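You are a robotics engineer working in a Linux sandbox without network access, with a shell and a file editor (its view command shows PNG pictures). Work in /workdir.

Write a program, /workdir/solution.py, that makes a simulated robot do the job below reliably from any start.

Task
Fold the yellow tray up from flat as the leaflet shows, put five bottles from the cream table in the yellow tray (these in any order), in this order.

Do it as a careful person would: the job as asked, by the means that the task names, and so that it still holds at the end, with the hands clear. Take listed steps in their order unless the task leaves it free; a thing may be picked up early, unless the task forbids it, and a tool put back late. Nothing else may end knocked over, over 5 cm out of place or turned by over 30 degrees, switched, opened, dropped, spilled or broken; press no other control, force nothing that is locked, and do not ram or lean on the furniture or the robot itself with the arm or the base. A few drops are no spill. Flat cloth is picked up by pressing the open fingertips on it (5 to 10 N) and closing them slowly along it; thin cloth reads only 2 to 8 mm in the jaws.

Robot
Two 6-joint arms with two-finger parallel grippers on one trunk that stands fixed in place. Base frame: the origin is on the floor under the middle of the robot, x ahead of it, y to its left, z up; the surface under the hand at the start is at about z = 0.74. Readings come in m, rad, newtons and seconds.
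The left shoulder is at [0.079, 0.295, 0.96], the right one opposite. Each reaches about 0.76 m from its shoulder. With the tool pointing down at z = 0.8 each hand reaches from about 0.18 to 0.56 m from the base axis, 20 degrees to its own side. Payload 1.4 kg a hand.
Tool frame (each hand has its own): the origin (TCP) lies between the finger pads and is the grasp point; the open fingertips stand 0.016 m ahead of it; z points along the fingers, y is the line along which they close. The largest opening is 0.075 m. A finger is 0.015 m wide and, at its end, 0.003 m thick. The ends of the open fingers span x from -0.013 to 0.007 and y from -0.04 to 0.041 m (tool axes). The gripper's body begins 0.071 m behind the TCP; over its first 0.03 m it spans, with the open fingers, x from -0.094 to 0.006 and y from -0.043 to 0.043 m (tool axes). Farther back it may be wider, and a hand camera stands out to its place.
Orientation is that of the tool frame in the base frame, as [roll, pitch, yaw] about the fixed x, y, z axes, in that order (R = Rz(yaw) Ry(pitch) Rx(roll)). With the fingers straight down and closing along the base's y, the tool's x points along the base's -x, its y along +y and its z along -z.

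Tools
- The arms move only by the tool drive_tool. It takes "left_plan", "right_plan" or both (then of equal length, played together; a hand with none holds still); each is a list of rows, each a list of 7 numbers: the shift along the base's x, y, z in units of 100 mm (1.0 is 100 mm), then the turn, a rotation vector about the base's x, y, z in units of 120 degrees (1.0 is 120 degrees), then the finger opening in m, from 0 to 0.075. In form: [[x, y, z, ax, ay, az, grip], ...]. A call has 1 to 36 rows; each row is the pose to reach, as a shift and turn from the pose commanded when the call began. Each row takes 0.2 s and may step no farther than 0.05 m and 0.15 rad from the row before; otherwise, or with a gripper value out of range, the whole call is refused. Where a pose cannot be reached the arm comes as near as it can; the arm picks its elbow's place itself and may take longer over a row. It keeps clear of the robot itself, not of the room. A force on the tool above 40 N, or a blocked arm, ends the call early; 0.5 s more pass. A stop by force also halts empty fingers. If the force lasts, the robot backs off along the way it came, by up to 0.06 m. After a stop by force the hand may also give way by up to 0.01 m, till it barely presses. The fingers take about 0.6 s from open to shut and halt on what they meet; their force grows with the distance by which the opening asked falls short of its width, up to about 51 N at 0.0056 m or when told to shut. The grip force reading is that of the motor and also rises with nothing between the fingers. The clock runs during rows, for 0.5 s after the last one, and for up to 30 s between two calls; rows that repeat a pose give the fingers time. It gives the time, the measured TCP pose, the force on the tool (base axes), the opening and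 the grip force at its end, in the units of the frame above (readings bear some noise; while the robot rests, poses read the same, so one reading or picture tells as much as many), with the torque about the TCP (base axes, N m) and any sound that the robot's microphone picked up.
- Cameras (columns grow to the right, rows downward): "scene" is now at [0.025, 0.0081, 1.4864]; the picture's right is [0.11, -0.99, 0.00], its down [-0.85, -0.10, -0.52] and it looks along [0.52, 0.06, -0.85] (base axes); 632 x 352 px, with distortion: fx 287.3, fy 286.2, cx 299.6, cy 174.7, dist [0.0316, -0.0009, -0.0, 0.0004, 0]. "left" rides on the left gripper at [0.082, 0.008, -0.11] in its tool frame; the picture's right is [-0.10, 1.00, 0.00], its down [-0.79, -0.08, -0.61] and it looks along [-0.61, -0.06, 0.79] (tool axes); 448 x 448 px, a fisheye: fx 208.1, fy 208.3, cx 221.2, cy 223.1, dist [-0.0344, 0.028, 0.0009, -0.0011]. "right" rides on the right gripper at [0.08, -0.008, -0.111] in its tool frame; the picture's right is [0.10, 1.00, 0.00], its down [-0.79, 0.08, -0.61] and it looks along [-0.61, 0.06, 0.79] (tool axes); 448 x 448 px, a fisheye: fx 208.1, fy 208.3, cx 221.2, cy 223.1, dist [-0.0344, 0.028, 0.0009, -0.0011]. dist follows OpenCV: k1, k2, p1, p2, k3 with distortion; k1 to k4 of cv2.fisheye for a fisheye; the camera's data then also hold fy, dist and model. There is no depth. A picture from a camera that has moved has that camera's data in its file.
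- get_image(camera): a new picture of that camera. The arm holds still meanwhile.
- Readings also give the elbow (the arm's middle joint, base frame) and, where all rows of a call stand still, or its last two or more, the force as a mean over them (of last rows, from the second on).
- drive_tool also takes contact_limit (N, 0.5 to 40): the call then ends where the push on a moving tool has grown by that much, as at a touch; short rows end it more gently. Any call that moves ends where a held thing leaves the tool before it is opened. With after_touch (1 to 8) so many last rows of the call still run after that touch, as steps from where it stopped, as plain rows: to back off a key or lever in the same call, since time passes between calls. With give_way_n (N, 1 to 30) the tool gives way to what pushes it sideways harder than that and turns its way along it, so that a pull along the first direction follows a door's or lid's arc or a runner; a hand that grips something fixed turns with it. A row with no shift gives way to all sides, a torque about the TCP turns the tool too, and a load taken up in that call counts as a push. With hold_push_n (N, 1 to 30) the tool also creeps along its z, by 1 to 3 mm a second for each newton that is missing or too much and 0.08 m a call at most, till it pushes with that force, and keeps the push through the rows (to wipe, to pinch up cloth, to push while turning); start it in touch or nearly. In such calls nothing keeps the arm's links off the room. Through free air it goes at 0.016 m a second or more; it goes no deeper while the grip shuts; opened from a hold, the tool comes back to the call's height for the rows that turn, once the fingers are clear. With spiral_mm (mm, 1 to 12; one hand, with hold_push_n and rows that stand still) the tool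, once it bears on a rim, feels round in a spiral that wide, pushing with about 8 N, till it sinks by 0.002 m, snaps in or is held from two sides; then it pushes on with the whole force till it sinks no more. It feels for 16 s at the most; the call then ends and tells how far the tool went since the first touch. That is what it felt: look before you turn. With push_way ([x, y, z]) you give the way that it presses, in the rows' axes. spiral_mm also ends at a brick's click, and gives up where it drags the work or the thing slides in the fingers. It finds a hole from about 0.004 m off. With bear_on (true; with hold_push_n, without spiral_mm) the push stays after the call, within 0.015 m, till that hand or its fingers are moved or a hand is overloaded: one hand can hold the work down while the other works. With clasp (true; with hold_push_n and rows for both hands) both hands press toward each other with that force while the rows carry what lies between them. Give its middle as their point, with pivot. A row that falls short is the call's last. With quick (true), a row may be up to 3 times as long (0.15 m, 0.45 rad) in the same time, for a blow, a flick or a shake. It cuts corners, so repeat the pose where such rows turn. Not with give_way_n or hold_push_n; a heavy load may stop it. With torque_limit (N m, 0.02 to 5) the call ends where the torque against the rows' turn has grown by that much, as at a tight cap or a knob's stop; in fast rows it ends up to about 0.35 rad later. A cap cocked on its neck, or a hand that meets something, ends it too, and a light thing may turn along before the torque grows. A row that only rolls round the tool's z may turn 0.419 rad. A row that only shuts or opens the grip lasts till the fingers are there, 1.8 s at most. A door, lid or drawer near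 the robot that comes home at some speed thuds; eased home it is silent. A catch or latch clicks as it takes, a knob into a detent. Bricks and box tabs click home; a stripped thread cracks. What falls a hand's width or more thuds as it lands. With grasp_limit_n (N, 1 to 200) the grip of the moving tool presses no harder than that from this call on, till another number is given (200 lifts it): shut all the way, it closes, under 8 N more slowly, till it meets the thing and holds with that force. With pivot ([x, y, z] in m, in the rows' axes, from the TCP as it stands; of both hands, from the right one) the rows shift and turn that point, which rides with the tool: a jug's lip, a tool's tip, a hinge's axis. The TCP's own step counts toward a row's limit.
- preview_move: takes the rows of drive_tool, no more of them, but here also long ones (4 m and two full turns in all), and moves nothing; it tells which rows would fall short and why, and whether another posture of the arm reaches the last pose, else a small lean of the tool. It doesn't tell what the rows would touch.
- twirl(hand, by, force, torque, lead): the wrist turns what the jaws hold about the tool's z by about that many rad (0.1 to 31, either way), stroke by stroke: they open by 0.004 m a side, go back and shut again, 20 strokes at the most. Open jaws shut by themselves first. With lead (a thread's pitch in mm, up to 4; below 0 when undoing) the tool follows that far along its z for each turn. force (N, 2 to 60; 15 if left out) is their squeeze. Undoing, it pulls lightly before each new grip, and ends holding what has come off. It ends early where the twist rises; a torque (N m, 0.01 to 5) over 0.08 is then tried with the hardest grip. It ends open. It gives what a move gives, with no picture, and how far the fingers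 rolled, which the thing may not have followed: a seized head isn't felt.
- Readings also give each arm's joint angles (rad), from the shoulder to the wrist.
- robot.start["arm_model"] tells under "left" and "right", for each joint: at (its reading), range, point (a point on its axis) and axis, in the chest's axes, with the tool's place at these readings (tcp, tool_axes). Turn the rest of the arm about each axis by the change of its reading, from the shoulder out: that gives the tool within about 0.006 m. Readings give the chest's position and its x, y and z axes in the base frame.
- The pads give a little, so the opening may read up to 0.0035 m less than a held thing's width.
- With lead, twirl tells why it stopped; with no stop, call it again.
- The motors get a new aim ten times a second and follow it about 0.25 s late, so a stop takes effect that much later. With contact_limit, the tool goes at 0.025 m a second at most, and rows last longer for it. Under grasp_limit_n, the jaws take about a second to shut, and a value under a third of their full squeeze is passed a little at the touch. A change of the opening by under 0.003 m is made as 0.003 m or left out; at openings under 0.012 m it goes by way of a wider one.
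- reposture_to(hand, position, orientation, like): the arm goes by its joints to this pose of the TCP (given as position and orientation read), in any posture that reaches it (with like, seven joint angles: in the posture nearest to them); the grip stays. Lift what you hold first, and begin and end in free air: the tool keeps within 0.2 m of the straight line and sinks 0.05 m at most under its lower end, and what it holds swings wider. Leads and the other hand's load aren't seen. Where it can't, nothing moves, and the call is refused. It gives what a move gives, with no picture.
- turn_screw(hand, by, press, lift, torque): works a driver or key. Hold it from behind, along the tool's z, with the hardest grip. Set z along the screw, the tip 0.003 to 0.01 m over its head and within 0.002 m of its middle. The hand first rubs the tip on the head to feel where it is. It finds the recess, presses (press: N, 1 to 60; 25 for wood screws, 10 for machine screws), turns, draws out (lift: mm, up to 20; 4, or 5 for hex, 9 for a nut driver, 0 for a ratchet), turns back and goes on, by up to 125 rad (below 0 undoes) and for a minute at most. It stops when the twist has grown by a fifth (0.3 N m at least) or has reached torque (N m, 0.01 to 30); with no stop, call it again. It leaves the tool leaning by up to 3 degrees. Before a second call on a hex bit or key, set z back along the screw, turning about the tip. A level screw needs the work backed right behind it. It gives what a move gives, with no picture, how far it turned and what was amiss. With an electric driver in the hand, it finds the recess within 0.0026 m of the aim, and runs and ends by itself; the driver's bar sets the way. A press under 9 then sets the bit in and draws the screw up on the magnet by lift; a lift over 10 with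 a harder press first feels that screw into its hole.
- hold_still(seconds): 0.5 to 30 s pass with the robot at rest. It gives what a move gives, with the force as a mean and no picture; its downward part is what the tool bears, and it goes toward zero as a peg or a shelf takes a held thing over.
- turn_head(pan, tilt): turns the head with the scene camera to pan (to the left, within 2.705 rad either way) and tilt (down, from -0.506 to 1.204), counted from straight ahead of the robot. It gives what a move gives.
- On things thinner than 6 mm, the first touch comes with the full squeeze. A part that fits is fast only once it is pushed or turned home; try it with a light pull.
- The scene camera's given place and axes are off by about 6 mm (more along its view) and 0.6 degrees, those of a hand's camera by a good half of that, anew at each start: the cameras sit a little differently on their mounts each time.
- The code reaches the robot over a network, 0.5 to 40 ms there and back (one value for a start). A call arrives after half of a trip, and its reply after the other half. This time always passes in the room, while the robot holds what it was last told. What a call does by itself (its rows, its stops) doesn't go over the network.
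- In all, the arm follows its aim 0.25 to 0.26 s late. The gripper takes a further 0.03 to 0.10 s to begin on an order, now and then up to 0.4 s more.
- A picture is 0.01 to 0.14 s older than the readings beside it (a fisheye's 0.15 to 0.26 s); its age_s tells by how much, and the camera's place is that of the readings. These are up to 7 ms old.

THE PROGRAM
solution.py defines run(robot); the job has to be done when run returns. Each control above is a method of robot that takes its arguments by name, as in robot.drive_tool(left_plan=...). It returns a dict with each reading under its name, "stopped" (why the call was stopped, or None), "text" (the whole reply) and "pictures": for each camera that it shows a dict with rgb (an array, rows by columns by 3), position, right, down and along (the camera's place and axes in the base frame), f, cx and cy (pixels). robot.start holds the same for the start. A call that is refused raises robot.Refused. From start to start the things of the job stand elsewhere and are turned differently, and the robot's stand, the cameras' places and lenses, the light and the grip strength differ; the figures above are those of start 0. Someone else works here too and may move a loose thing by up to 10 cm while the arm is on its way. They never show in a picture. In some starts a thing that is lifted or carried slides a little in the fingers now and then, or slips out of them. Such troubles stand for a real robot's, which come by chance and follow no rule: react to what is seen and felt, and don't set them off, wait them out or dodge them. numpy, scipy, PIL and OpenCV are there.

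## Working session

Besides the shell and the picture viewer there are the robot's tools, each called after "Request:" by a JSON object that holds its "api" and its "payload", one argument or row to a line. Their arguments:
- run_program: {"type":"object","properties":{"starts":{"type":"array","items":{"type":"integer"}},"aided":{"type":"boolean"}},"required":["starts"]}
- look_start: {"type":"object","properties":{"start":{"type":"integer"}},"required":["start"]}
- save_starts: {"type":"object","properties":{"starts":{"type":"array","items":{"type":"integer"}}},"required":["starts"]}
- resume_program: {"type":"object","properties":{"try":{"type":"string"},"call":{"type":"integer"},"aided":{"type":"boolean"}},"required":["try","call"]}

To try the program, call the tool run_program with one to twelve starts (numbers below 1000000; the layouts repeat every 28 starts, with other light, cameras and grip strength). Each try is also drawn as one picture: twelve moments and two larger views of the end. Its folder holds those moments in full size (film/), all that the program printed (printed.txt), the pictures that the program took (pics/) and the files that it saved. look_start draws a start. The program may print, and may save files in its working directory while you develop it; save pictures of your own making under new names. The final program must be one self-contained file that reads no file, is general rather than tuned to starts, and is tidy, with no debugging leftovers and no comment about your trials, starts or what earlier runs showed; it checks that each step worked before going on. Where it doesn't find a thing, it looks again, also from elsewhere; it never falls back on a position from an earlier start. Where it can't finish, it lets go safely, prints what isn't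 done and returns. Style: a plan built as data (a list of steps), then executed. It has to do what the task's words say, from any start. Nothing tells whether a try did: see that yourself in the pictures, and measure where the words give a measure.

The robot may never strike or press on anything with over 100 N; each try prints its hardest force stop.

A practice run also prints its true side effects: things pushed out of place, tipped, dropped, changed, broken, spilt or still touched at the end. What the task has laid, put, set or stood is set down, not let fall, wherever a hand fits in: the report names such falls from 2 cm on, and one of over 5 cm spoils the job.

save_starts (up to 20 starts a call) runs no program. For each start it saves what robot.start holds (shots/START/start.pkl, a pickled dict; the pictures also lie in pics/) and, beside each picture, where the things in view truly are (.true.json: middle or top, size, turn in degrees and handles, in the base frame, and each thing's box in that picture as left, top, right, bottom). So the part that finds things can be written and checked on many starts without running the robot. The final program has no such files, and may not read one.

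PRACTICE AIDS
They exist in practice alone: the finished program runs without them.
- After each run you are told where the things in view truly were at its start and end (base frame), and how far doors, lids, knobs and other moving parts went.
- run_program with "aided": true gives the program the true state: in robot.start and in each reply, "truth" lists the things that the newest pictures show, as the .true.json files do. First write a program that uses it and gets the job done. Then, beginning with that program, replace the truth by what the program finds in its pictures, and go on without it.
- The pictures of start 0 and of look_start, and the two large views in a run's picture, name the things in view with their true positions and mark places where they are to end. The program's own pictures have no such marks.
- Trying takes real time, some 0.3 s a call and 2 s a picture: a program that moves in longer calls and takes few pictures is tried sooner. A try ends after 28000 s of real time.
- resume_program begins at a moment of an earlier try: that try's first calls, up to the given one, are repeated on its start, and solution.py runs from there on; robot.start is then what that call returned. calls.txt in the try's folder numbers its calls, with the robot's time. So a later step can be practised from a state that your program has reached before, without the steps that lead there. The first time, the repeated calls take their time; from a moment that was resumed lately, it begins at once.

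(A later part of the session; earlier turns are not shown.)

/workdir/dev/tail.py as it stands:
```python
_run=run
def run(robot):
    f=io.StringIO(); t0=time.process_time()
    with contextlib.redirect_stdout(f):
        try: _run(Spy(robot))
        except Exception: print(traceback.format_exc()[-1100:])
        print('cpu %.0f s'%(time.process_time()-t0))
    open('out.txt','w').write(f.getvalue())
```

```bash
cd /workdir && ls && wc -l src/* dev/*.py && cat mk3.sh out.sh
```

```text
__pycache__
dev
mk.sh
mk2.sh
mk3.sh
out.sh
pics
runs
shots
solution.py
src
start0
tmp
    64 src/a_math.py
    89 src/b_kin.py
    68 src/c_cam.py
   141 src/d_rig.py
   188 src/e_tray.py
    18 src/f_room.py
    27 dev/cam0.py
    16 dev/e1.py
    27 dev/e10.py
    13 dev/e11.py
    24 dev/e12.py
    10 dev/e13.py
    16 dev/e14.py
    17 dev/e15.py
    15 dev/e16.py
    11 dev/e17.py
    11 dev/e18.py
    27 dev/e19.py
    27 dev/e2.py
    17 dev/e20.py
     7 dev/e21.py
    11 dev/e22.py
    27 dev/e3.py
    24 dev/e4.py
    27 dev/e5.py
    24 dev/e6.py
    26 dev/e7.py
    18 dev/e8.py
    18 dev/e9.py
    37 dev/fit0.py
    51 dev/h.py
   121 dev/lib0.py
   128 dev/lib1.py
    87 dev/lib2.py
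    19 dev/mont.py
     8 dev/quiet.py
     8 dev/tail.py
    10 dev/tips.py
    23 dev/tops.py
    67 dev/tray0.py
   136 dev/x0.py
    59 dev/x1.py
     4 dev/x2.py
    22 dev/x3.py
    23 dev/x4.py
     5 dev/x5.py
  1816 total
#!/bin/bash
cd /workdir; cat src/[a-f]_*.py dev/h.py "$@" dev/tail.py > solution.py; cat src/[a-f]_*.py dev/h.py > tmp/L.py; python3 -m py_compile solution.py
#!/bin/bash
d=$(ls -d /workdir/runs/* | sort -V | tail -1); echo $d; cut -c1-${1:-200} $d/out.txt
```

```bash
cd /workdir && cat src/a_math.py src/b_kin.py src/c_cam.py src/d_rig.py
```

```text
"""Fold a roll-end card tray up from flat and stand five bottles in it."""
import itertools
import math
import re

import cv2
import numpy as np
from scipy.ndimage import map_coordinates
from scipy.optimize import least_squares
from scipy.spatial.transform import Rotation

A = np.array
X, Y, UP = np.eye(3)
DOWN = np.diag([-1., 1., -1.])
SIDES = ('left', 'right')
OTHER = {'left': 'right', 'right': 'left'}


class Trouble(Exception):
    """A step did not go as planned."""


# ---------------------------------------------------------------- geometry

def unit(v):
    v = A(v, float)
    return v / np.linalg.norm(v, axis=-1, keepdims=True)


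def turn(vector):
    return cv2.Rodrigues(A(vector, float))[0]


def about(axis, degrees):
    return turn(A(axis) * math.radians(degrees))


def rotvec(R):
    return Rotation.from_matrix(R).as_rotvec()


def square(M):
    """The rotation nearest to M."""
    u, _, vt = np.linalg.svd(M)
    return u @ vt


def swing(start, degrees, toward=UP):
    """The direction start, swung toward another that is square to it."""
    return start * math.cos(math.radians(degrees)) + toward * math.sin(math.radians(degrees))


def aimed(azimuth, lean, roll=0):
    """Fingers down, leaning toward the azimuth, the camera on the low side unless rolled."""
    return about(UP, azimuth) @ about(Y, -lean) @ about(UP, roll) @ DOWN


def wrap(angle):
    return (angle + np.pi) % (2 * np.pi) - np.pi


def dot(a, b):
    return (a * b).sum(-1)


# ---------------------------------------------------------------- the arms' kinematics and bulk

JOINTS = [0, 1, 3, 4, 5, 6]
# Spheres (x, y, z, radius) that cover a finger, y counted outward from its pad, and the rest of a hand.
FINGER = A([(x, y, z, r) for z, y, r, xs in (
    (14.5, .7, 1.5, (6, 0, -5)), (8, 1.5, 2.5, (5, -3, -11)), (0, 2.5, 3.5, (4, -7, -17)),
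    (-14, 4.5, 6, (2, -13, -28)), (-32, 8, 9, (-1, -22, -42)), (-52, 14, 15, (-6, -30, -55, -80))) for x in xs]) / 1000
PALM = A([(x, y, -78, 20) for x in (-10, -45, -80) for y in (-28, 0, 28)]
         + [(-44, 0, z, 33) for z in (-110, -140, -170, -200)]
         + [(25, 0, -120, 14), (52, 0, -120, 14), (82, 0, -115, 26)]) / 1000
HAND = 2 * len(FINGER) + len(PALM)
RADII = np.r_[FINGER[:, 3], FINGER[:, 3], PALM[:, 3], .034, [.042] * 6]


class Chain:
    """Forward and inverse kinematics of one arm; all methods take stacks of poses too."""

    def __init__(self, model, origin, axes):
        self.at = A(model['at'])[JOINTS]
        self.range = A(model['range'])[JOINTS]
        self.points = origin + A(model['point'])[JOINTS] @ axes
        self.axes = unit(A(model['axis'])[JOINTS] @ axes)
        self.tcp = origin + A(model['tcp']) @ axes
        self.R = square((A(model['tool_axes']) @ axes).T)
        self.skew = A([np.cross(np.eye(3), axis) for axis in self.axes])
        P = self.points
        wrist = P[5] + self.axes[5] * ((P[4] - P[5]) @ self.axes[5])
        self.wrist = self.R.T @ (wrist - self.tcp)
        self.links = [np.linalg.norm(a - b) for a, b in ((P[1], P[2]), (P[2], P[3]), (P[3], wrist))]
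        self.shoulder = np.hypot(*(P[1] - P[0])[:2]), P[1][2]
        self.zero = self.angles(self.tcp, self.R)[0]
        slopes = wrap(self.angles(*self.fk(self.at + .01 * np.eye(6))[:2])[0] - self.zero) / .01
        self.to_joints = np.linalg.inv(np.round(slopes))

    def fk(self, q):
        """Tool place and axes, and each joint's point and axis."""
        q = A(q, float) - self.at
        R, t, points, axes = np.eye(3), np.zeros(3), [], []
        for i, K in enumerate(self.skew):
            points.append(R @ self.points[i] + t)
            axes.append(R @ self.axes[i])
            a = q[..., i, None, None]
            R = R @ (np.eye(3) + np.sin(a) * K + (1 - np.cos(a)) * (K @ K))
            t = points[-1] - R @ self.points[i]
        return (R @ self.tcp + t, R @ self.R,
                np.stack(np.broadcast_arrays(*points), -2), np.stack(np.broadcast_arrays(*axes), -2))

    def angles(self, p, R):
        """The posture as plain geometric angles, and how much reach is left."""
        upper, fore, drop = self.links
        w = p + R @ self.wrist - self.points[0]
        heading = np.arctan2(w[..., 1], w[..., 0])
        out = np.stack([np.cos(heading), np.sin(heading), 0 * heading], -1)
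        side, z = np.cross(UP, out), R[..., :, 2]
        pitch = np.arctan2(dot(z, out), -z[..., 2])
        r = dot(w, out) - drop * np.sin(pitch) - self.shoulder[0]
        h = w[..., 2] + self.points[0][2] + drop * np.cos(pitch) - self.shoulder[1]
        d = np.hypot(r, h)
        a = np.arccos(np.clip((upper ** 2 + d ** 2 - fore ** 2) / (2 * upper * d), -1, 1))
        b = np.arccos(np.clip((fore ** 2 + d ** 2 - upper ** 2) / (2 * fore * d), -1, 1))
        ahead = unit(np.cross(z, side))
        roll = np.arctan2(dot(R[..., :, 1], ahead), -dot(R[..., :, 0], ahead))
        rise = np.arctan2(h, r)
        return np.stack([heading, rise + a, rise - b, pitch, np.arcsin(np.clip(dot(z, side), -1, 1)), roll], -1), upper + fore - d

    def ik(self, p, R):
        """Joint angles, and the room left to the nearest limit (rad; below 0 is out of reach)."""
        angles, slack = self.angles(p, R)
        q = self.at + wrap(angles - self.zero) @ self.to_joints
        q[..., 5] = wrap(q[..., 5])
        room = np.minimum(q - self.range[:, 0], self.range[:, 1] - q).min(-1)
        return q, np.minimum(room, 10 * slack)

    def spheres(self, q, grip):
        """Centres of the spheres (see RADII) that cover hand and forearm."""
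        p, R, P, _ = self.fk(q)
        half = np.broadcast_to(A(grip, float) / 2, p.shape[:-1])[..., None, None]
        finger = FINGER[:, :3] + half * Y
        local = np.concatenate([finger, finger * [1, -1, 1], PALM[:, :3] + 0 * half], -2)
        hand = p[..., None, :] + local @ np.swapaxes(R, -1, -2)
        fore = P[..., 3:4, :] + (P[..., 2:3, :] - P[..., 3:4, :]) * np.linspace(0, 1, 6)[:, None]
        return np.concatenate([hand, P[..., 4:5, :], fore], -2)


def apart(a, b):
    """Least gap between two arms' spheres."""
    return (np.linalg.norm(a[..., :, None, :] - b[..., None, :, :], axis=-1) - RADII[:, None] - RADII).min((-1, -2))


# ---------------------------------------------------------------- cameras

class Camera:
    """A picture with its lens and its place in the base frame."""

    def __init__(self, picture):
        self.rgb = picture['rgb']
        self.p = A(picture['position'], float)
        self.R = square(A([picture['right'], picture['down'], picture['along']]).T)
        self.f = A([picture['f'], picture.get('fy', picture['f'])])
        self.centre = A([picture['cx'], picture['cy']])
        self.dist = A(picture.get('dist', [0] * 5), float)
        self.fisheye = picture.get('model') == 'fisheye'

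    def project(self, points, p=None, R=None):
        """Pixels of points, seen from the camera's place or from another."""
        v = (A(points, float) - (self.p if p is None else p)) @ (self.R if R is None else R)
        d = self.dist
        if self.fisheye:
            r = np.hypot(v[..., 0], v[..., 1]) + 1e-12
            angle = np.minimum(np.arctan2(r, v[..., 2]), 1.7)
            xy = v[..., :2] * (angle * np.polyval([*d[3::-1], 1], angle ** 2) / r)[..., None]
        else:
            x, y = np.moveaxis(np.clip(v[..., :2] / np.maximum(v[..., 2:], 1e-3), -3, 3), -1, 0)
            r = x * x + y * y
            k = 1 + r * (d[0] + r * (d[1] + r * d[4]))
            xy = np.stack([x * k + 2 * d[2] * x * y + d[3] * (r + 2 * x * x),
                           y * k + 2 * d[3] * x * y + d[2] * (r + 2 * y * y)], -1)
        return xy * self.f + self.centre

    def rays(self, pixels):
        xy = (A(pixels, float) - self.centre) / self.f
        if self.fisheye:
            r = angle = np.hypot(xy[..., 0], xy[..., 1]) + 1e-12
            for _ in range(12):
                angle = r / np.polyval([*self.dist[3::-1], 1], angle ** 2)
            v = np.concatenate([xy * (np.sin(angle) / r)[..., None], np.cos(angle)[..., None]], -1)
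        else:
            xy = cv2.undistortPoints(xy.reshape(-1, 1, 2), np.eye(3), self.dist).reshape(xy.shape)
            v = unit(np.concatenate([xy, np.ones_like(xy[..., :1])], -1))
        return v @ self.R.T

    def at_height(self, pixels, z):
        rays = self.rays(pixels)
        return self.p + rays * ((z - self.p[2]) / rays[..., 2])[..., None]


def sample(image, pixels, outside=0., order=1):
    return map_coordinates(image, [pixels[..., 1], pixels[..., 0]], order=order, cval=outside)


def fingertip_pixel(camera, guess):
    """The upper end of the dark finger near a pixel, or None."""
    x0, y0 = np.round(guess).astype(int) - 16
    zoom = 6
    patch = camera.rgb[y0:y0 + 40, x0:x0 + 33].max(2).astype(np.float32)
    patch = cv2.resize(patch, None, fx=zoom, fy=zoom, interpolation=cv2.INTER_CUBIC)
    dark, light = np.percentile(patch, [4, 70])
    count, labels, stats, _ = cv2.connectedComponentsWithStats((patch < dark + .45 * (light - dark)).astype(np.uint8))
    if count < 2:
        return None
    ys, xs = np.nonzero(labels == 1 + np.argmax(stats[1:, 4]))
    end = ys < ys.min() + 2 * zoom
    if ys.min() == 0 or np.ptp(xs[end]) > 8 * zoom:
        return None
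    return A([x0, y0]) + (A([xs[end].mean(), ys.min()]) + .5) / zoom - .5


# ---------------------------------------------------------------- moving the soft arms

OPEN = .075
TIP = A([0, 0, .016])
STIFFNESS = A([80., 80, 80, 10, 10, 10])                # N m / rad
FRICTION = A([.005, .015, .008, .012, .010, .007])      # rad by which a joint trails its command
NO_FORCE = np.zeros(3)


class Way:
    """A waypoint: where a point of the tool is to be, and the force that it exerts there."""

    def __init__(self, p, R, grip=None, force=NO_FORCE, tool=TIP, rows=1):
        self.p, self.R, self.grip, self.force, self.tool, self.rows = A(p, float), R, grip, A(force, float), tool, rows

    def but(self, shift=0, **changes):
        return Way(**{**vars(self), 'p': self.p + shift, **changes})


def trace(start, ways, step=.03, turn_step=.1):
    """TCP places, axes, openings, forces and tool points along straight lines through the waypoints."""
    rows = []
    tcp, R, grip, force = start.p - start.R @ start.tool, start.R, start.grip, start.force
    for way in ways:
        first, spin = tcp + R @ way.tool, rotvec(way.R @ R.T)
        last = grip if way.grip is None else way.grip
        count = max(way.rows, math.ceil(max(np.linalg.norm(way.p - first) / step, np.linalg.norm(spin) / turn_step) - .05))
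        for f in np.arange(1, count + 1) / count:
            axes = turn(spin * f) @ R
            rows.append((first + (way.p - first) * f - axes @ way.tool, axes, grip + (last - grip) * f,
                         force + (way.force - force) * f, way.tool))
        tcp, R, grip, force, _ = rows[-1]
    return [A(column) for column in zip(*rows)]


class Arm:
    """One arm: its readings, its goal, and what the hand camera has taught about its errors."""

    def __init__(self, side, start):
        self.side, self.sign = side, 1 if side == 'left' else -1
        self.chain = Chain(start['arm_model'][side], A(start['chest position']), A(start['chest axes']))
        self.read = self.goal = self.order = self.chain.at
        self.grip = self.width = start[side + '_grip_width']
        self.force, self.heading = NO_FORCE, np.zeros(6)
        self.offset, self.play, self.friction = np.zeros(6), np.full(6, .005), FRICTION
        self.mount_shift, self.mount_turn = np.zeros(3), np.zeros(3)

    def joints(self):
        return self.read + self.offset - self.play * self.heading

    def pose(self):
        return self.chain.fk(self.joints())[:2]

    def mounted(self, camera, shift=None, twist=None):
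        """The hand camera's true place and axes in the tool frame."""
        shift, twist = (self.mount_shift, self.mount_turn) if shift is None else (shift, twist)
        return TIP + turn(twist) @ (camera.mount[0] + shift - TIP), turn(twist) @ camera.mount[1]

    def point(self, tool=TIP):
        p, R = self.pose()
        return p + R @ tool

    def aim(self, tool=TIP):
        """The waypoint last driven to."""
        p, R = self.chain.fk(self.goal)[:2]
        return Way(p + R @ tool, R, self.grip, self.force, tool)

    def levers(self, q, tool):
        p, R, points, axes = self.chain.fk(q)
        return np.cross(axes, (p + (R @ tool[..., None])[..., 0])[..., None, :] - points)

    def felt(self, tool=TIP):
        """The force that the tool exerts, from how far the joints stand off their commands."""
        weight = 1 / (STIFFNESS * FRICTION)
        torque = STIFFNESS * (self.order - self.read - self.friction * self.heading)
        return np.linalg.lstsq(self.levers(self.joints(), tool) * weight[:, None], torque * weight, rcond=None)[0]

    def spheres(self):
        return self.chain.spheres(self.joints(), self.grip)


class Rig:
    """The robot's controls, with the joints' give, friction and offsets made up for."""

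    def __init__(self, robot):
        self.robot = robot
        self.arms = {side: Arm(side, robot.start) for side in SIDES}
        self.reply, self.clicks = robot.start, 0

    def note(self, reply):
        if 'left_position' in reply:
            self.reply = reply
            for side, arm in self.arms.items():
                arm.read, arm.width = A(reply[side + '_joint angles'])[JOINTS], reply[side + '_grip_width']
        self.clicks += 'click' in reply['text']
        return reply

    def move(self, side, ways, step=.03, turn_step=.1, **options):
        arm = self.arms[side]
        p, R, grips, forces, tools = trace(arm.aim(), ways, step, turn_step)
        q, room = arm.chain.ik(p, R)
        if room.min() < -.05:
            raise Trouble(f'the {side} hand cannot reach that far')
        self.drive(side, q, grips, (arm.levers(q, tools) @ forces[..., None])[..., 0], forces, **options)

    def drive(self, side, path, grips, torques, forces, **options):
        """Follow a path of joint angles."""
        arm = self.arms[side]
        rows, goal, heading, order = [], arm.goal, arm.heading, arm.order
        for q, grip, torque, force in zip(path, grips, torques, forces):
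            heading = np.clip(heading + (q - goal) / .003, -1, 1)
            target = q - arm.offset + heading * (arm.friction + arm.play) + torque / STIFFNESS
            target = np.clip(target, arm.chain.range[:, 0] + .005, arm.chain.range[:, 1] - .005)
            (p0, p1), (R0, R1) = arm.chain.fk([order, target])[:2]
            count = math.ceil(max(np.linalg.norm(p1 - p0) / .045, np.linalg.norm(rotvec(R1 @ R0.T)) / .14, .1))
            rows += [(order + (target - order) * k / count, q, heading, grip, force) for k in range(1, count + 1)]
            goal, order = q, target
        for first in range(0, len(rows), 36):
            batch = rows[first:first + 36]
            p, R = arm.chain.fk([arm.order] + [row[0] for row in batch])[:2]
            plan = np.c_[(p[1:] - p[0]) * 10, rotvec(R[1:] @ R[0].T) / math.radians(120),
                         np.clip([row[3] for row in batch], 0, OPEN)]
            reply = self.note(self.robot.drive_tool(**{side + '_plan': plan.tolist()}, **options))
            arm.order, arm.goal, arm.heading, arm.grip, arm.force = batch[-1]
            if reply['stopped'] or 'out of reach' in reply['text']:
                arm.order, arm.heading, arm.force = arm.read, np.zeros(6), NO_FORCE
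                arm.goal = arm.joints()
                raise Trouble(f"the {side} arm was stopped: {reply['stopped'] or 'out of reach'}")

    def picture(self, name):
        camera = Camera(self.note(self.robot.get_image(camera=name))['pictures'][name])
        if name in SIDES:
            arm = self.arms[name]
            R = Rotation.from_euler('xyz', self.reply[name + '_orientation']).as_matrix()
            camera.mount = R.T @ (camera.p - self.reply[name + '_position']), R.T @ camera.R
            camera.read, camera.heading = arm.read, arm.heading
            (p, R), (place, axes) = arm.pose(), arm.mounted(camera)
            camera.p, camera.R = p + R @ place, R @ axes
        return camera
```

```bash
cd /workdir && cat src/e_tray.py src/f_room.py dev/h.py
```

```text
# ---------------------------------------------------------------- the tray's pattern
# Tray frame: origin under the floor's middle, x across (away from the robot), y along (to the left).

CARD = .003
HALF_WIDTH, HALF_LENGTH = .069, .113        # the floor, to its creases
WALL, EAR_ROOT, EAR, OUTER, TOP, INNER = .0483, .110, .066, .0485, .0065, .047


def pattern():
    """Each panel's parent, hinge point, hinge axis and outline in the flat blank."""
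    w, n, z = HALF_WIDTH, HALF_LENGTH, CARD / 2
    ridge, lip = n + OUTER, n + OUTER + TOP
    panels = {'floor': (None, None, None, A([(w, -n), (w, n), (-w, n), (-w, -n)]))}
    for s in (1, -1):
        outline = A([(w, -.1115), (w + WALL, -.1115), (w + WALL, .1115), (w, .1115)])
        panels['wall', s] = 'floor', A([s * w, 0, z]), -s * Y, outline * [s, 1]
        for e in (1, -1):
            outline = A([(.1155, .110), (.113, .150), (.0997, .176), (.0765, .176), (.0727, .172), (.0727, .110)])
            panels['ear', s, e] = ('wall', s), A([0, e * EAR_ROOT, z]), e * X, outline * [s, e]
    for e in (1, -1):
        for name, parent, y0, y1, x0, x1 in (('outer', 'floor', n, ridge, .0705, .0705),
                                             ('top', ('outer', e), ridge, lip, .067, .067),
                                             ('inner', ('top', e), lip, lip + INNER, .0667, .0638)):
            panels[name, e] = parent, A([0, e * y0, z]), e * X, A([(x0, y0), (x1, y1), (-x1, y1), (-x0, y0)]) * [1, e]
    return panels


PANELS = pattern()
NAMES = list(PANELS)
HINGES = NAMES[1:]


def rim():
    """Points along the cut edges and the floor's creases: place, outward direction, panel, whether cut."""
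    cut = {'wall': (1,), 'ear': (0, 1, 2, 4), 'outer': (0, 2), 'top': (), 'inner': (0, 1, 2)}
    bent = {'wall': (3,), 'ear': (5,), 'outer': (1, 3), 'top': (), 'inner': (3,)}
    rows = []
    for index, name in enumerate(NAMES[1:], 1):
        outline = PANELS[name][3]
        for edge in cut[name[0]] + bent[name[0]]:
            a, b = outline[edge], outline[(edge + 1) % len(outline)]
            out = unit([b[1] - a[1], a[0] - b[0]])
            out *= np.sign(out @ (a - outline.mean(0)))
            count = max(2, round(np.linalg.norm(b - a) / .006))
            for f in (np.arange(count) + .7) / (count + .4):
                p = a + (b - a) * f
                on_tab = name[0] == 'inner' and edge == 1 and .021 < abs(p[0]) < .052
                if not on_tab:
                    rows.append(([*p, 0], [*out, 0], index, edge in cut[name[0]]))
    return [A(column) for column in zip(*rows)]


RIM = rim()


def frames(angles):
    """Axes and origins of all panels at these hinge angles (degrees)."""
    out = {'floor': (np.eye(3), np.zeros(3))}
    for name in HINGES:
        parent, point, axis, _ = PANELS[name]
        (R, t), bend = out[parent], about(axis, angles[name])
        out[name] = R @ bend, t + R @ (point - bend @ point)
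    return A([R for R, _ in out.values()]), A([t for _, t in out.values()])


def cast(shape, eye, rays):
    """Distance along each ray to the first panel that it meets."""
    nearest = np.full(len(rays), np.inf)
    for name, R, t in zip(NAMES, *shape):
        o, d, outline = (eye - t) @ R, rays @ R, PANELS[name][3]
        reach = (CARD * (o[2] > CARD / 2) - o[2]) / np.where(abs(d[:, 2]) < 1e-9, 1e-9, d[:, 2])
        rel = (o[:2] + d[:, :2] * reach[:, None])[:, None] - outline
        edge = np.roll(outline, -1, 0) - outline
        turns = edge[:, 0] * rel[..., 1] - edge[:, 1] * rel[..., 0]
        hit = (reach > 0) & ((turns >= 0).all(1) | (turns <= 0).all(1))
        nearest[hit] = np.minimum(nearest, reach)[hit]
    return nearest


def rim_points(shape, eye):
    """Place, outward direction and panel normal of the rim points, on the faces turned to the eye."""
    points, out, panel, _ = RIM
    R, t = shape[0][panel], shape[1][panel]
    upper = dot(eye - t, R[:, :, 2]) > CARD / 2
    return (R @ (points + np.outer(upper, CARD * UP))[..., None])[..., 0] + t, (R @ out[..., None])[..., 0], R[:, :, 2]


class Tray:
    """Where the tray is and how far each crease is folded."""

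    def __init__(self, centre, yaw):
        self.centre, self.T = A(centre, float), about(UP, yaw)
        self.angles = dict.fromkeys(HINGES, 0.)

    def at(self, p):
        return self.centre + A(p, float) @ self.T.T

    def local(self, p):
        return (p - self.centre) @ self.T


# ---------------------------------------------------------------- seeing the tray

def yellowness(rgb):
    f = rgb.astype(np.float32)
    return cv2.GaussianBlur((f[..., 0] + f[..., 1]) / 2 - f[..., 2], (0, 0), .6)


def robot_mask(rgb):
    dark = (cv2.GaussianBlur(rgb.max(2), (0, 0), 1) < 70).astype(np.uint8)
    return cv2.dilate(cv2.morphologyEx(dark, cv2.MORPH_OPEN, np.ones((7, 7), np.uint8)), np.ones((7, 7), np.uint8))


def track(camera, tray, free=(), radii=(16, 10, 6, 4, 3)):
    """Fit the pattern's outline to a picture.

    Gives the camera's place and axes in the tray frame, the hinge angles with the
    free ones refined, and the number of edge points that agree."""
    yellow, hidden = yellowness(camera.rgb), robot_mask(camera.rgb)
    p0, R0, x = tray.local(camera.p), tray.T.T @ camera.R, np.zeros(6 + len(free))

    def state(x):
        bends = {name: tray.angles[name] + math.degrees(d) for name, d in zip(free, x[6:])}
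        return p0 + x[:3], turn(x[3:6]) @ R0, {**tray.angles, **bends}

    for radius in radii:
        p, R, angles = state(x)
        shape = frames(angles)
        points, out, normal = rim_points(shape, p)
        pixels = camera.project(points, p, R)
        along = camera.project(points + np.cross(normal, out) * .001, p, R) - pixels
        outward = camera.project(points + out * .001, p, R) - pixels
        across = unit(along[:, ::-1] * [1, -1] + 1e-9)
        across *= np.sign(dot(across, outward))[:, None]
        seen = np.isinf(cast(shape, p, unit(points + out * .003 - p))) & (abs(dot(unit(points - p), normal)) > .2)
        steps = np.arange(-radius - 3, radius + 3.01, .5)
        line = pixels[:, None] + across[:, None] * steps[:, None]
        value, covered = sample(yellow, line), sample(hidden, line, 1, 0)
        drop, where, row = value[:, :-4] - value[:, 4:], steps[2:-2], np.arange(len(points))
        best = np.argmax((drop * (1 - .4 * abs(where) / radius))[:, 4:-4], 1) + 4
        near = best[:, None] + np.arange(-3, 4)
        weight = np.maximum(drop[row[:, None], near] - .4 * drop[row, best][:, None], 0)
        edges = pixels + across * (dot(weight, where[near]) / (weight.sum(1) + 1e-6))[:, None]
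        ok = (seen & (drop[row, best] > 15) & (covered[row, best + 2] == 0)
              & (value[row, np.minimum(best + 8, len(steps) - 1)] < .6 * value[row, best - 4]))
        trust = np.where(RIM[3], 1, .3)[ok]

        def misfit(x):
            p, R, angles = state(x)
            moved = rim_points(frames(angles), p)[0] if free else points
            return np.r_[dot(camera.project(moved[ok], p, R) - edges[ok], across[ok]) * trust,
                         x / A([.02] * 3 + [.07] * 3 + [.2] * len(free)) * radius / 6]

        fit = least_squares(misfit, x, loss='cauchy', f_scale=max(.5, radius / 5),
                            x_scale=[.01] * 3 + [.05] * (3 + len(free)), max_nfev=12)
        x = fit.x
    return (*state(x), int((abs(fit.fun[:ok.sum()]) < .7).sum()))


def calibrate(arm, tray, views):
    """Fit the arm's joint offsets and play, its camera's mount, and the tray's place to views of the blank."""
    tips = A([[.0083, y - .0007, .0119] for y in (-.0385, .0385)])
    shifts = []
    for camera, _, _ in views:
        p, R = camera.mount
        pixels = [fingertip_pixel(camera, guess) for guess in camera.project(tips, p, R)]
        if all(pixel is not None for pixel in pixels):
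            fit = least_squares(lambda x: (camera.project(tips, p + x, R) - pixels).ravel(), np.zeros(3))
            if abs(fit.fun).max() < 1:
                shifts.append(fit.x)
    shift, doubt = (np.median(shifts, 0), .0002) if shifts else (np.zeros(3), .003)

    def misfit(x):
        T, errors = turn(x[20] * UP) @ tray.T, []
        for camera, p_seen, R_seen in views:
            p, R = arm.chain.fk(camera.read + x[:6] - x[6:12] * camera.heading)[:2]
            place, axes = arm.mounted(camera, x[12:15], x[15:18])
            errors += [(p + R @ place - tray.centre - [*x[18:20], 0] - T @ p_seen) / .0015,
                       rotvec(R @ axes @ (T @ R_seen).T) / .006]
        return np.r_[np.concatenate(errors), x[:6] / [.015, .015, .02, .04, .04, .04], (x[6:12] - .005) / .004,
                     (x[12:15] - shift) / doubt, x[15:18] / .004, x[18:] / [.006, .006, .015]]

    x = least_squares(misfit, np.r_[arm.offset, arm.play, shift, np.zeros(6)], loss='soft_l1', x_scale=.01).x
    arm.goal = arm.goal + x[:6] - arm.offset
    arm.offset, arm.play, arm.mount_shift, arm.mount_turn = x[:6], np.maximum(x[6:12], 0), x[12:15], x[15:18]
    tray.centre, tray.T = tray.centre + [*x[18:20], 0], turn(x[20] * UP) @ tray.T


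# ---------------------------------------------------------------- room to move

BOUNDS = A([[[*outline.min(0), 0], [*outline.max(0), CARD]] for *_, outline in PANELS.values()])
FINGERS = 2 * len(FINGER)
BACK = np.r_[np.tile(.016 - FINGER[:, 2], 2), np.full(len(RADII) - FINGERS, .1)]    # how far behind the tips
BERTH = np.interp(BACK, [0, .03, .1], [0, .003, .012])


def box_distance(points, low, high):
    return np.linalg.norm(np.maximum(np.maximum(low - points, points - high), 0), axis=-1)


def panel_gaps(spheres, tray, angles):
    """Gap between each sphere and each panel."""
    R, t = frames(angles)
    local = np.einsum('...pi,pij->...pj', tray.local(spheres)[..., None, :] - t, R)
    return box_distance(local, BOUNDS[:, 0], BOUNDS[:, 1]) - (RADII + BERTH)[:, None]

# ===== dev harness
import pickle, io, contextlib, traceback, time
np.set_printoptions(precision=4, suppress=True, linewidth=200)
def mm(x): return np.round(A(x)*1000,1)
class _P(pickle.Pickler):
    def reducer_override(s,o):
        if not isinstance(o,type) and globals().get(type(o).__name__) is type(o) and type(o).__module__==__name__: return (dict,([('__cls__',type(o).__name__),*o.__dict__.items()],))
        return NotImplemented
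def loadobj(f):
    memo={}
    def fix(o):
        if isinstance(o,dict):
            if id(o) in memo: return memo[id(o)]
            d={k:fix(v) for k,v in o.items()}
            if '__cls__' in d: C=globals()[d.pop('__cls__')]; x=C.__new__(C); x.__dict__.update(d); d=x
            memo[id(o)]=d; return d
        if isinstance(o,list): return [fix(v) for v in o]
        if isinstance(o,tuple): return tuple(fix(v) for v in o)
        return o
    raw=pickle.load(open(f,'rb')); return fix(raw)
def dumpobj(o,f):
    with open(f,'wb') as h: _P(h).dump(o)
TN={('wall',1):'front wall',('wall',-1):'back wall'}
for _e,_s in((1,'right'),(-1,'left')): TN.update({('ear',1,_e):_s+' front ear',('ear',-1,_e):_s+' back ear',('outer',_e):_s+' outer wall',('top',_e):_s+' wall top',('inner',_e):_s+' inner wall'})
DEV=dict(calls=0,truth={},bottles=[],pics=0,quiet=False)
class Spy:
    def __init__(s,r): s.r=r; s.start=r.start; s.take(r.start)
    def take(s,r):
        for t in r.get('truth',[]):
            if t['name']!='bottle': DEV['truth'][t['name'].replace('yellow tray','').strip()]=t
        if 'truth' in r: DEV['bottles']=[t for t in r['truth'] if t['name']=='bottle']
    def __getattr__(s,n):
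        f=getattr(s.r,n)
        if not callable(f) or n=='Refused': return f
        def g(**k):
            r=f(**k); DEV['calls']+=1; s.take(r); DEV['time']=r.get('time',DEV.get('time'))
            extra=[l for l in r['text'].split('\n') if not l.startswith(('left_','right_','chest','head','time','left joints','right joints','stops so far'))]
            if extra and n!='get_image': print('   note:',DEV['calls'],[e[:260] for e in extra])
            return r
        return g
def truth(): return {k:DEV['truth'][v]['now'] if v in DEV['truth'] else 0. for k,v in TN.items()}
def truetray():
    t=DEV['truth']['']; return Tray([*t['centre'][:2],.74],t['yaw']%180-90)
def tang(): return ' '.join(k[0][0]+''.join('+' if v>0 else '-' for v in k[1:])+'=%.0f'%v for k,v in truth().items() if abs(v)>.7)
def save(name,job):
    r=job.rig.robot; job.rig.robot=None; dumpobj((job,dict(DEV)),f'ck_{name}.pkl'); job.rig.robot=r; print('CHECKPOINT',name,'call',DEV['calls'])
def load(robot,run,name):
    job,d=loadobj(f'/workdir/runs/{run}/ck_{name}.pkl'); DEV.update(d); job.rig.robot=robot; return job
def keep(job,cam,name):
    cv2.imwrite(f'x_{name}.png',cam.rgb[:,:,::-1]); dumpobj(dict(cam=cam,tray=job.tray,truth=truth(),all=DEV['truth'],bottles=DEV['bottles'],arms=job.rig.arms),f'x_{name}.pkl')
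```

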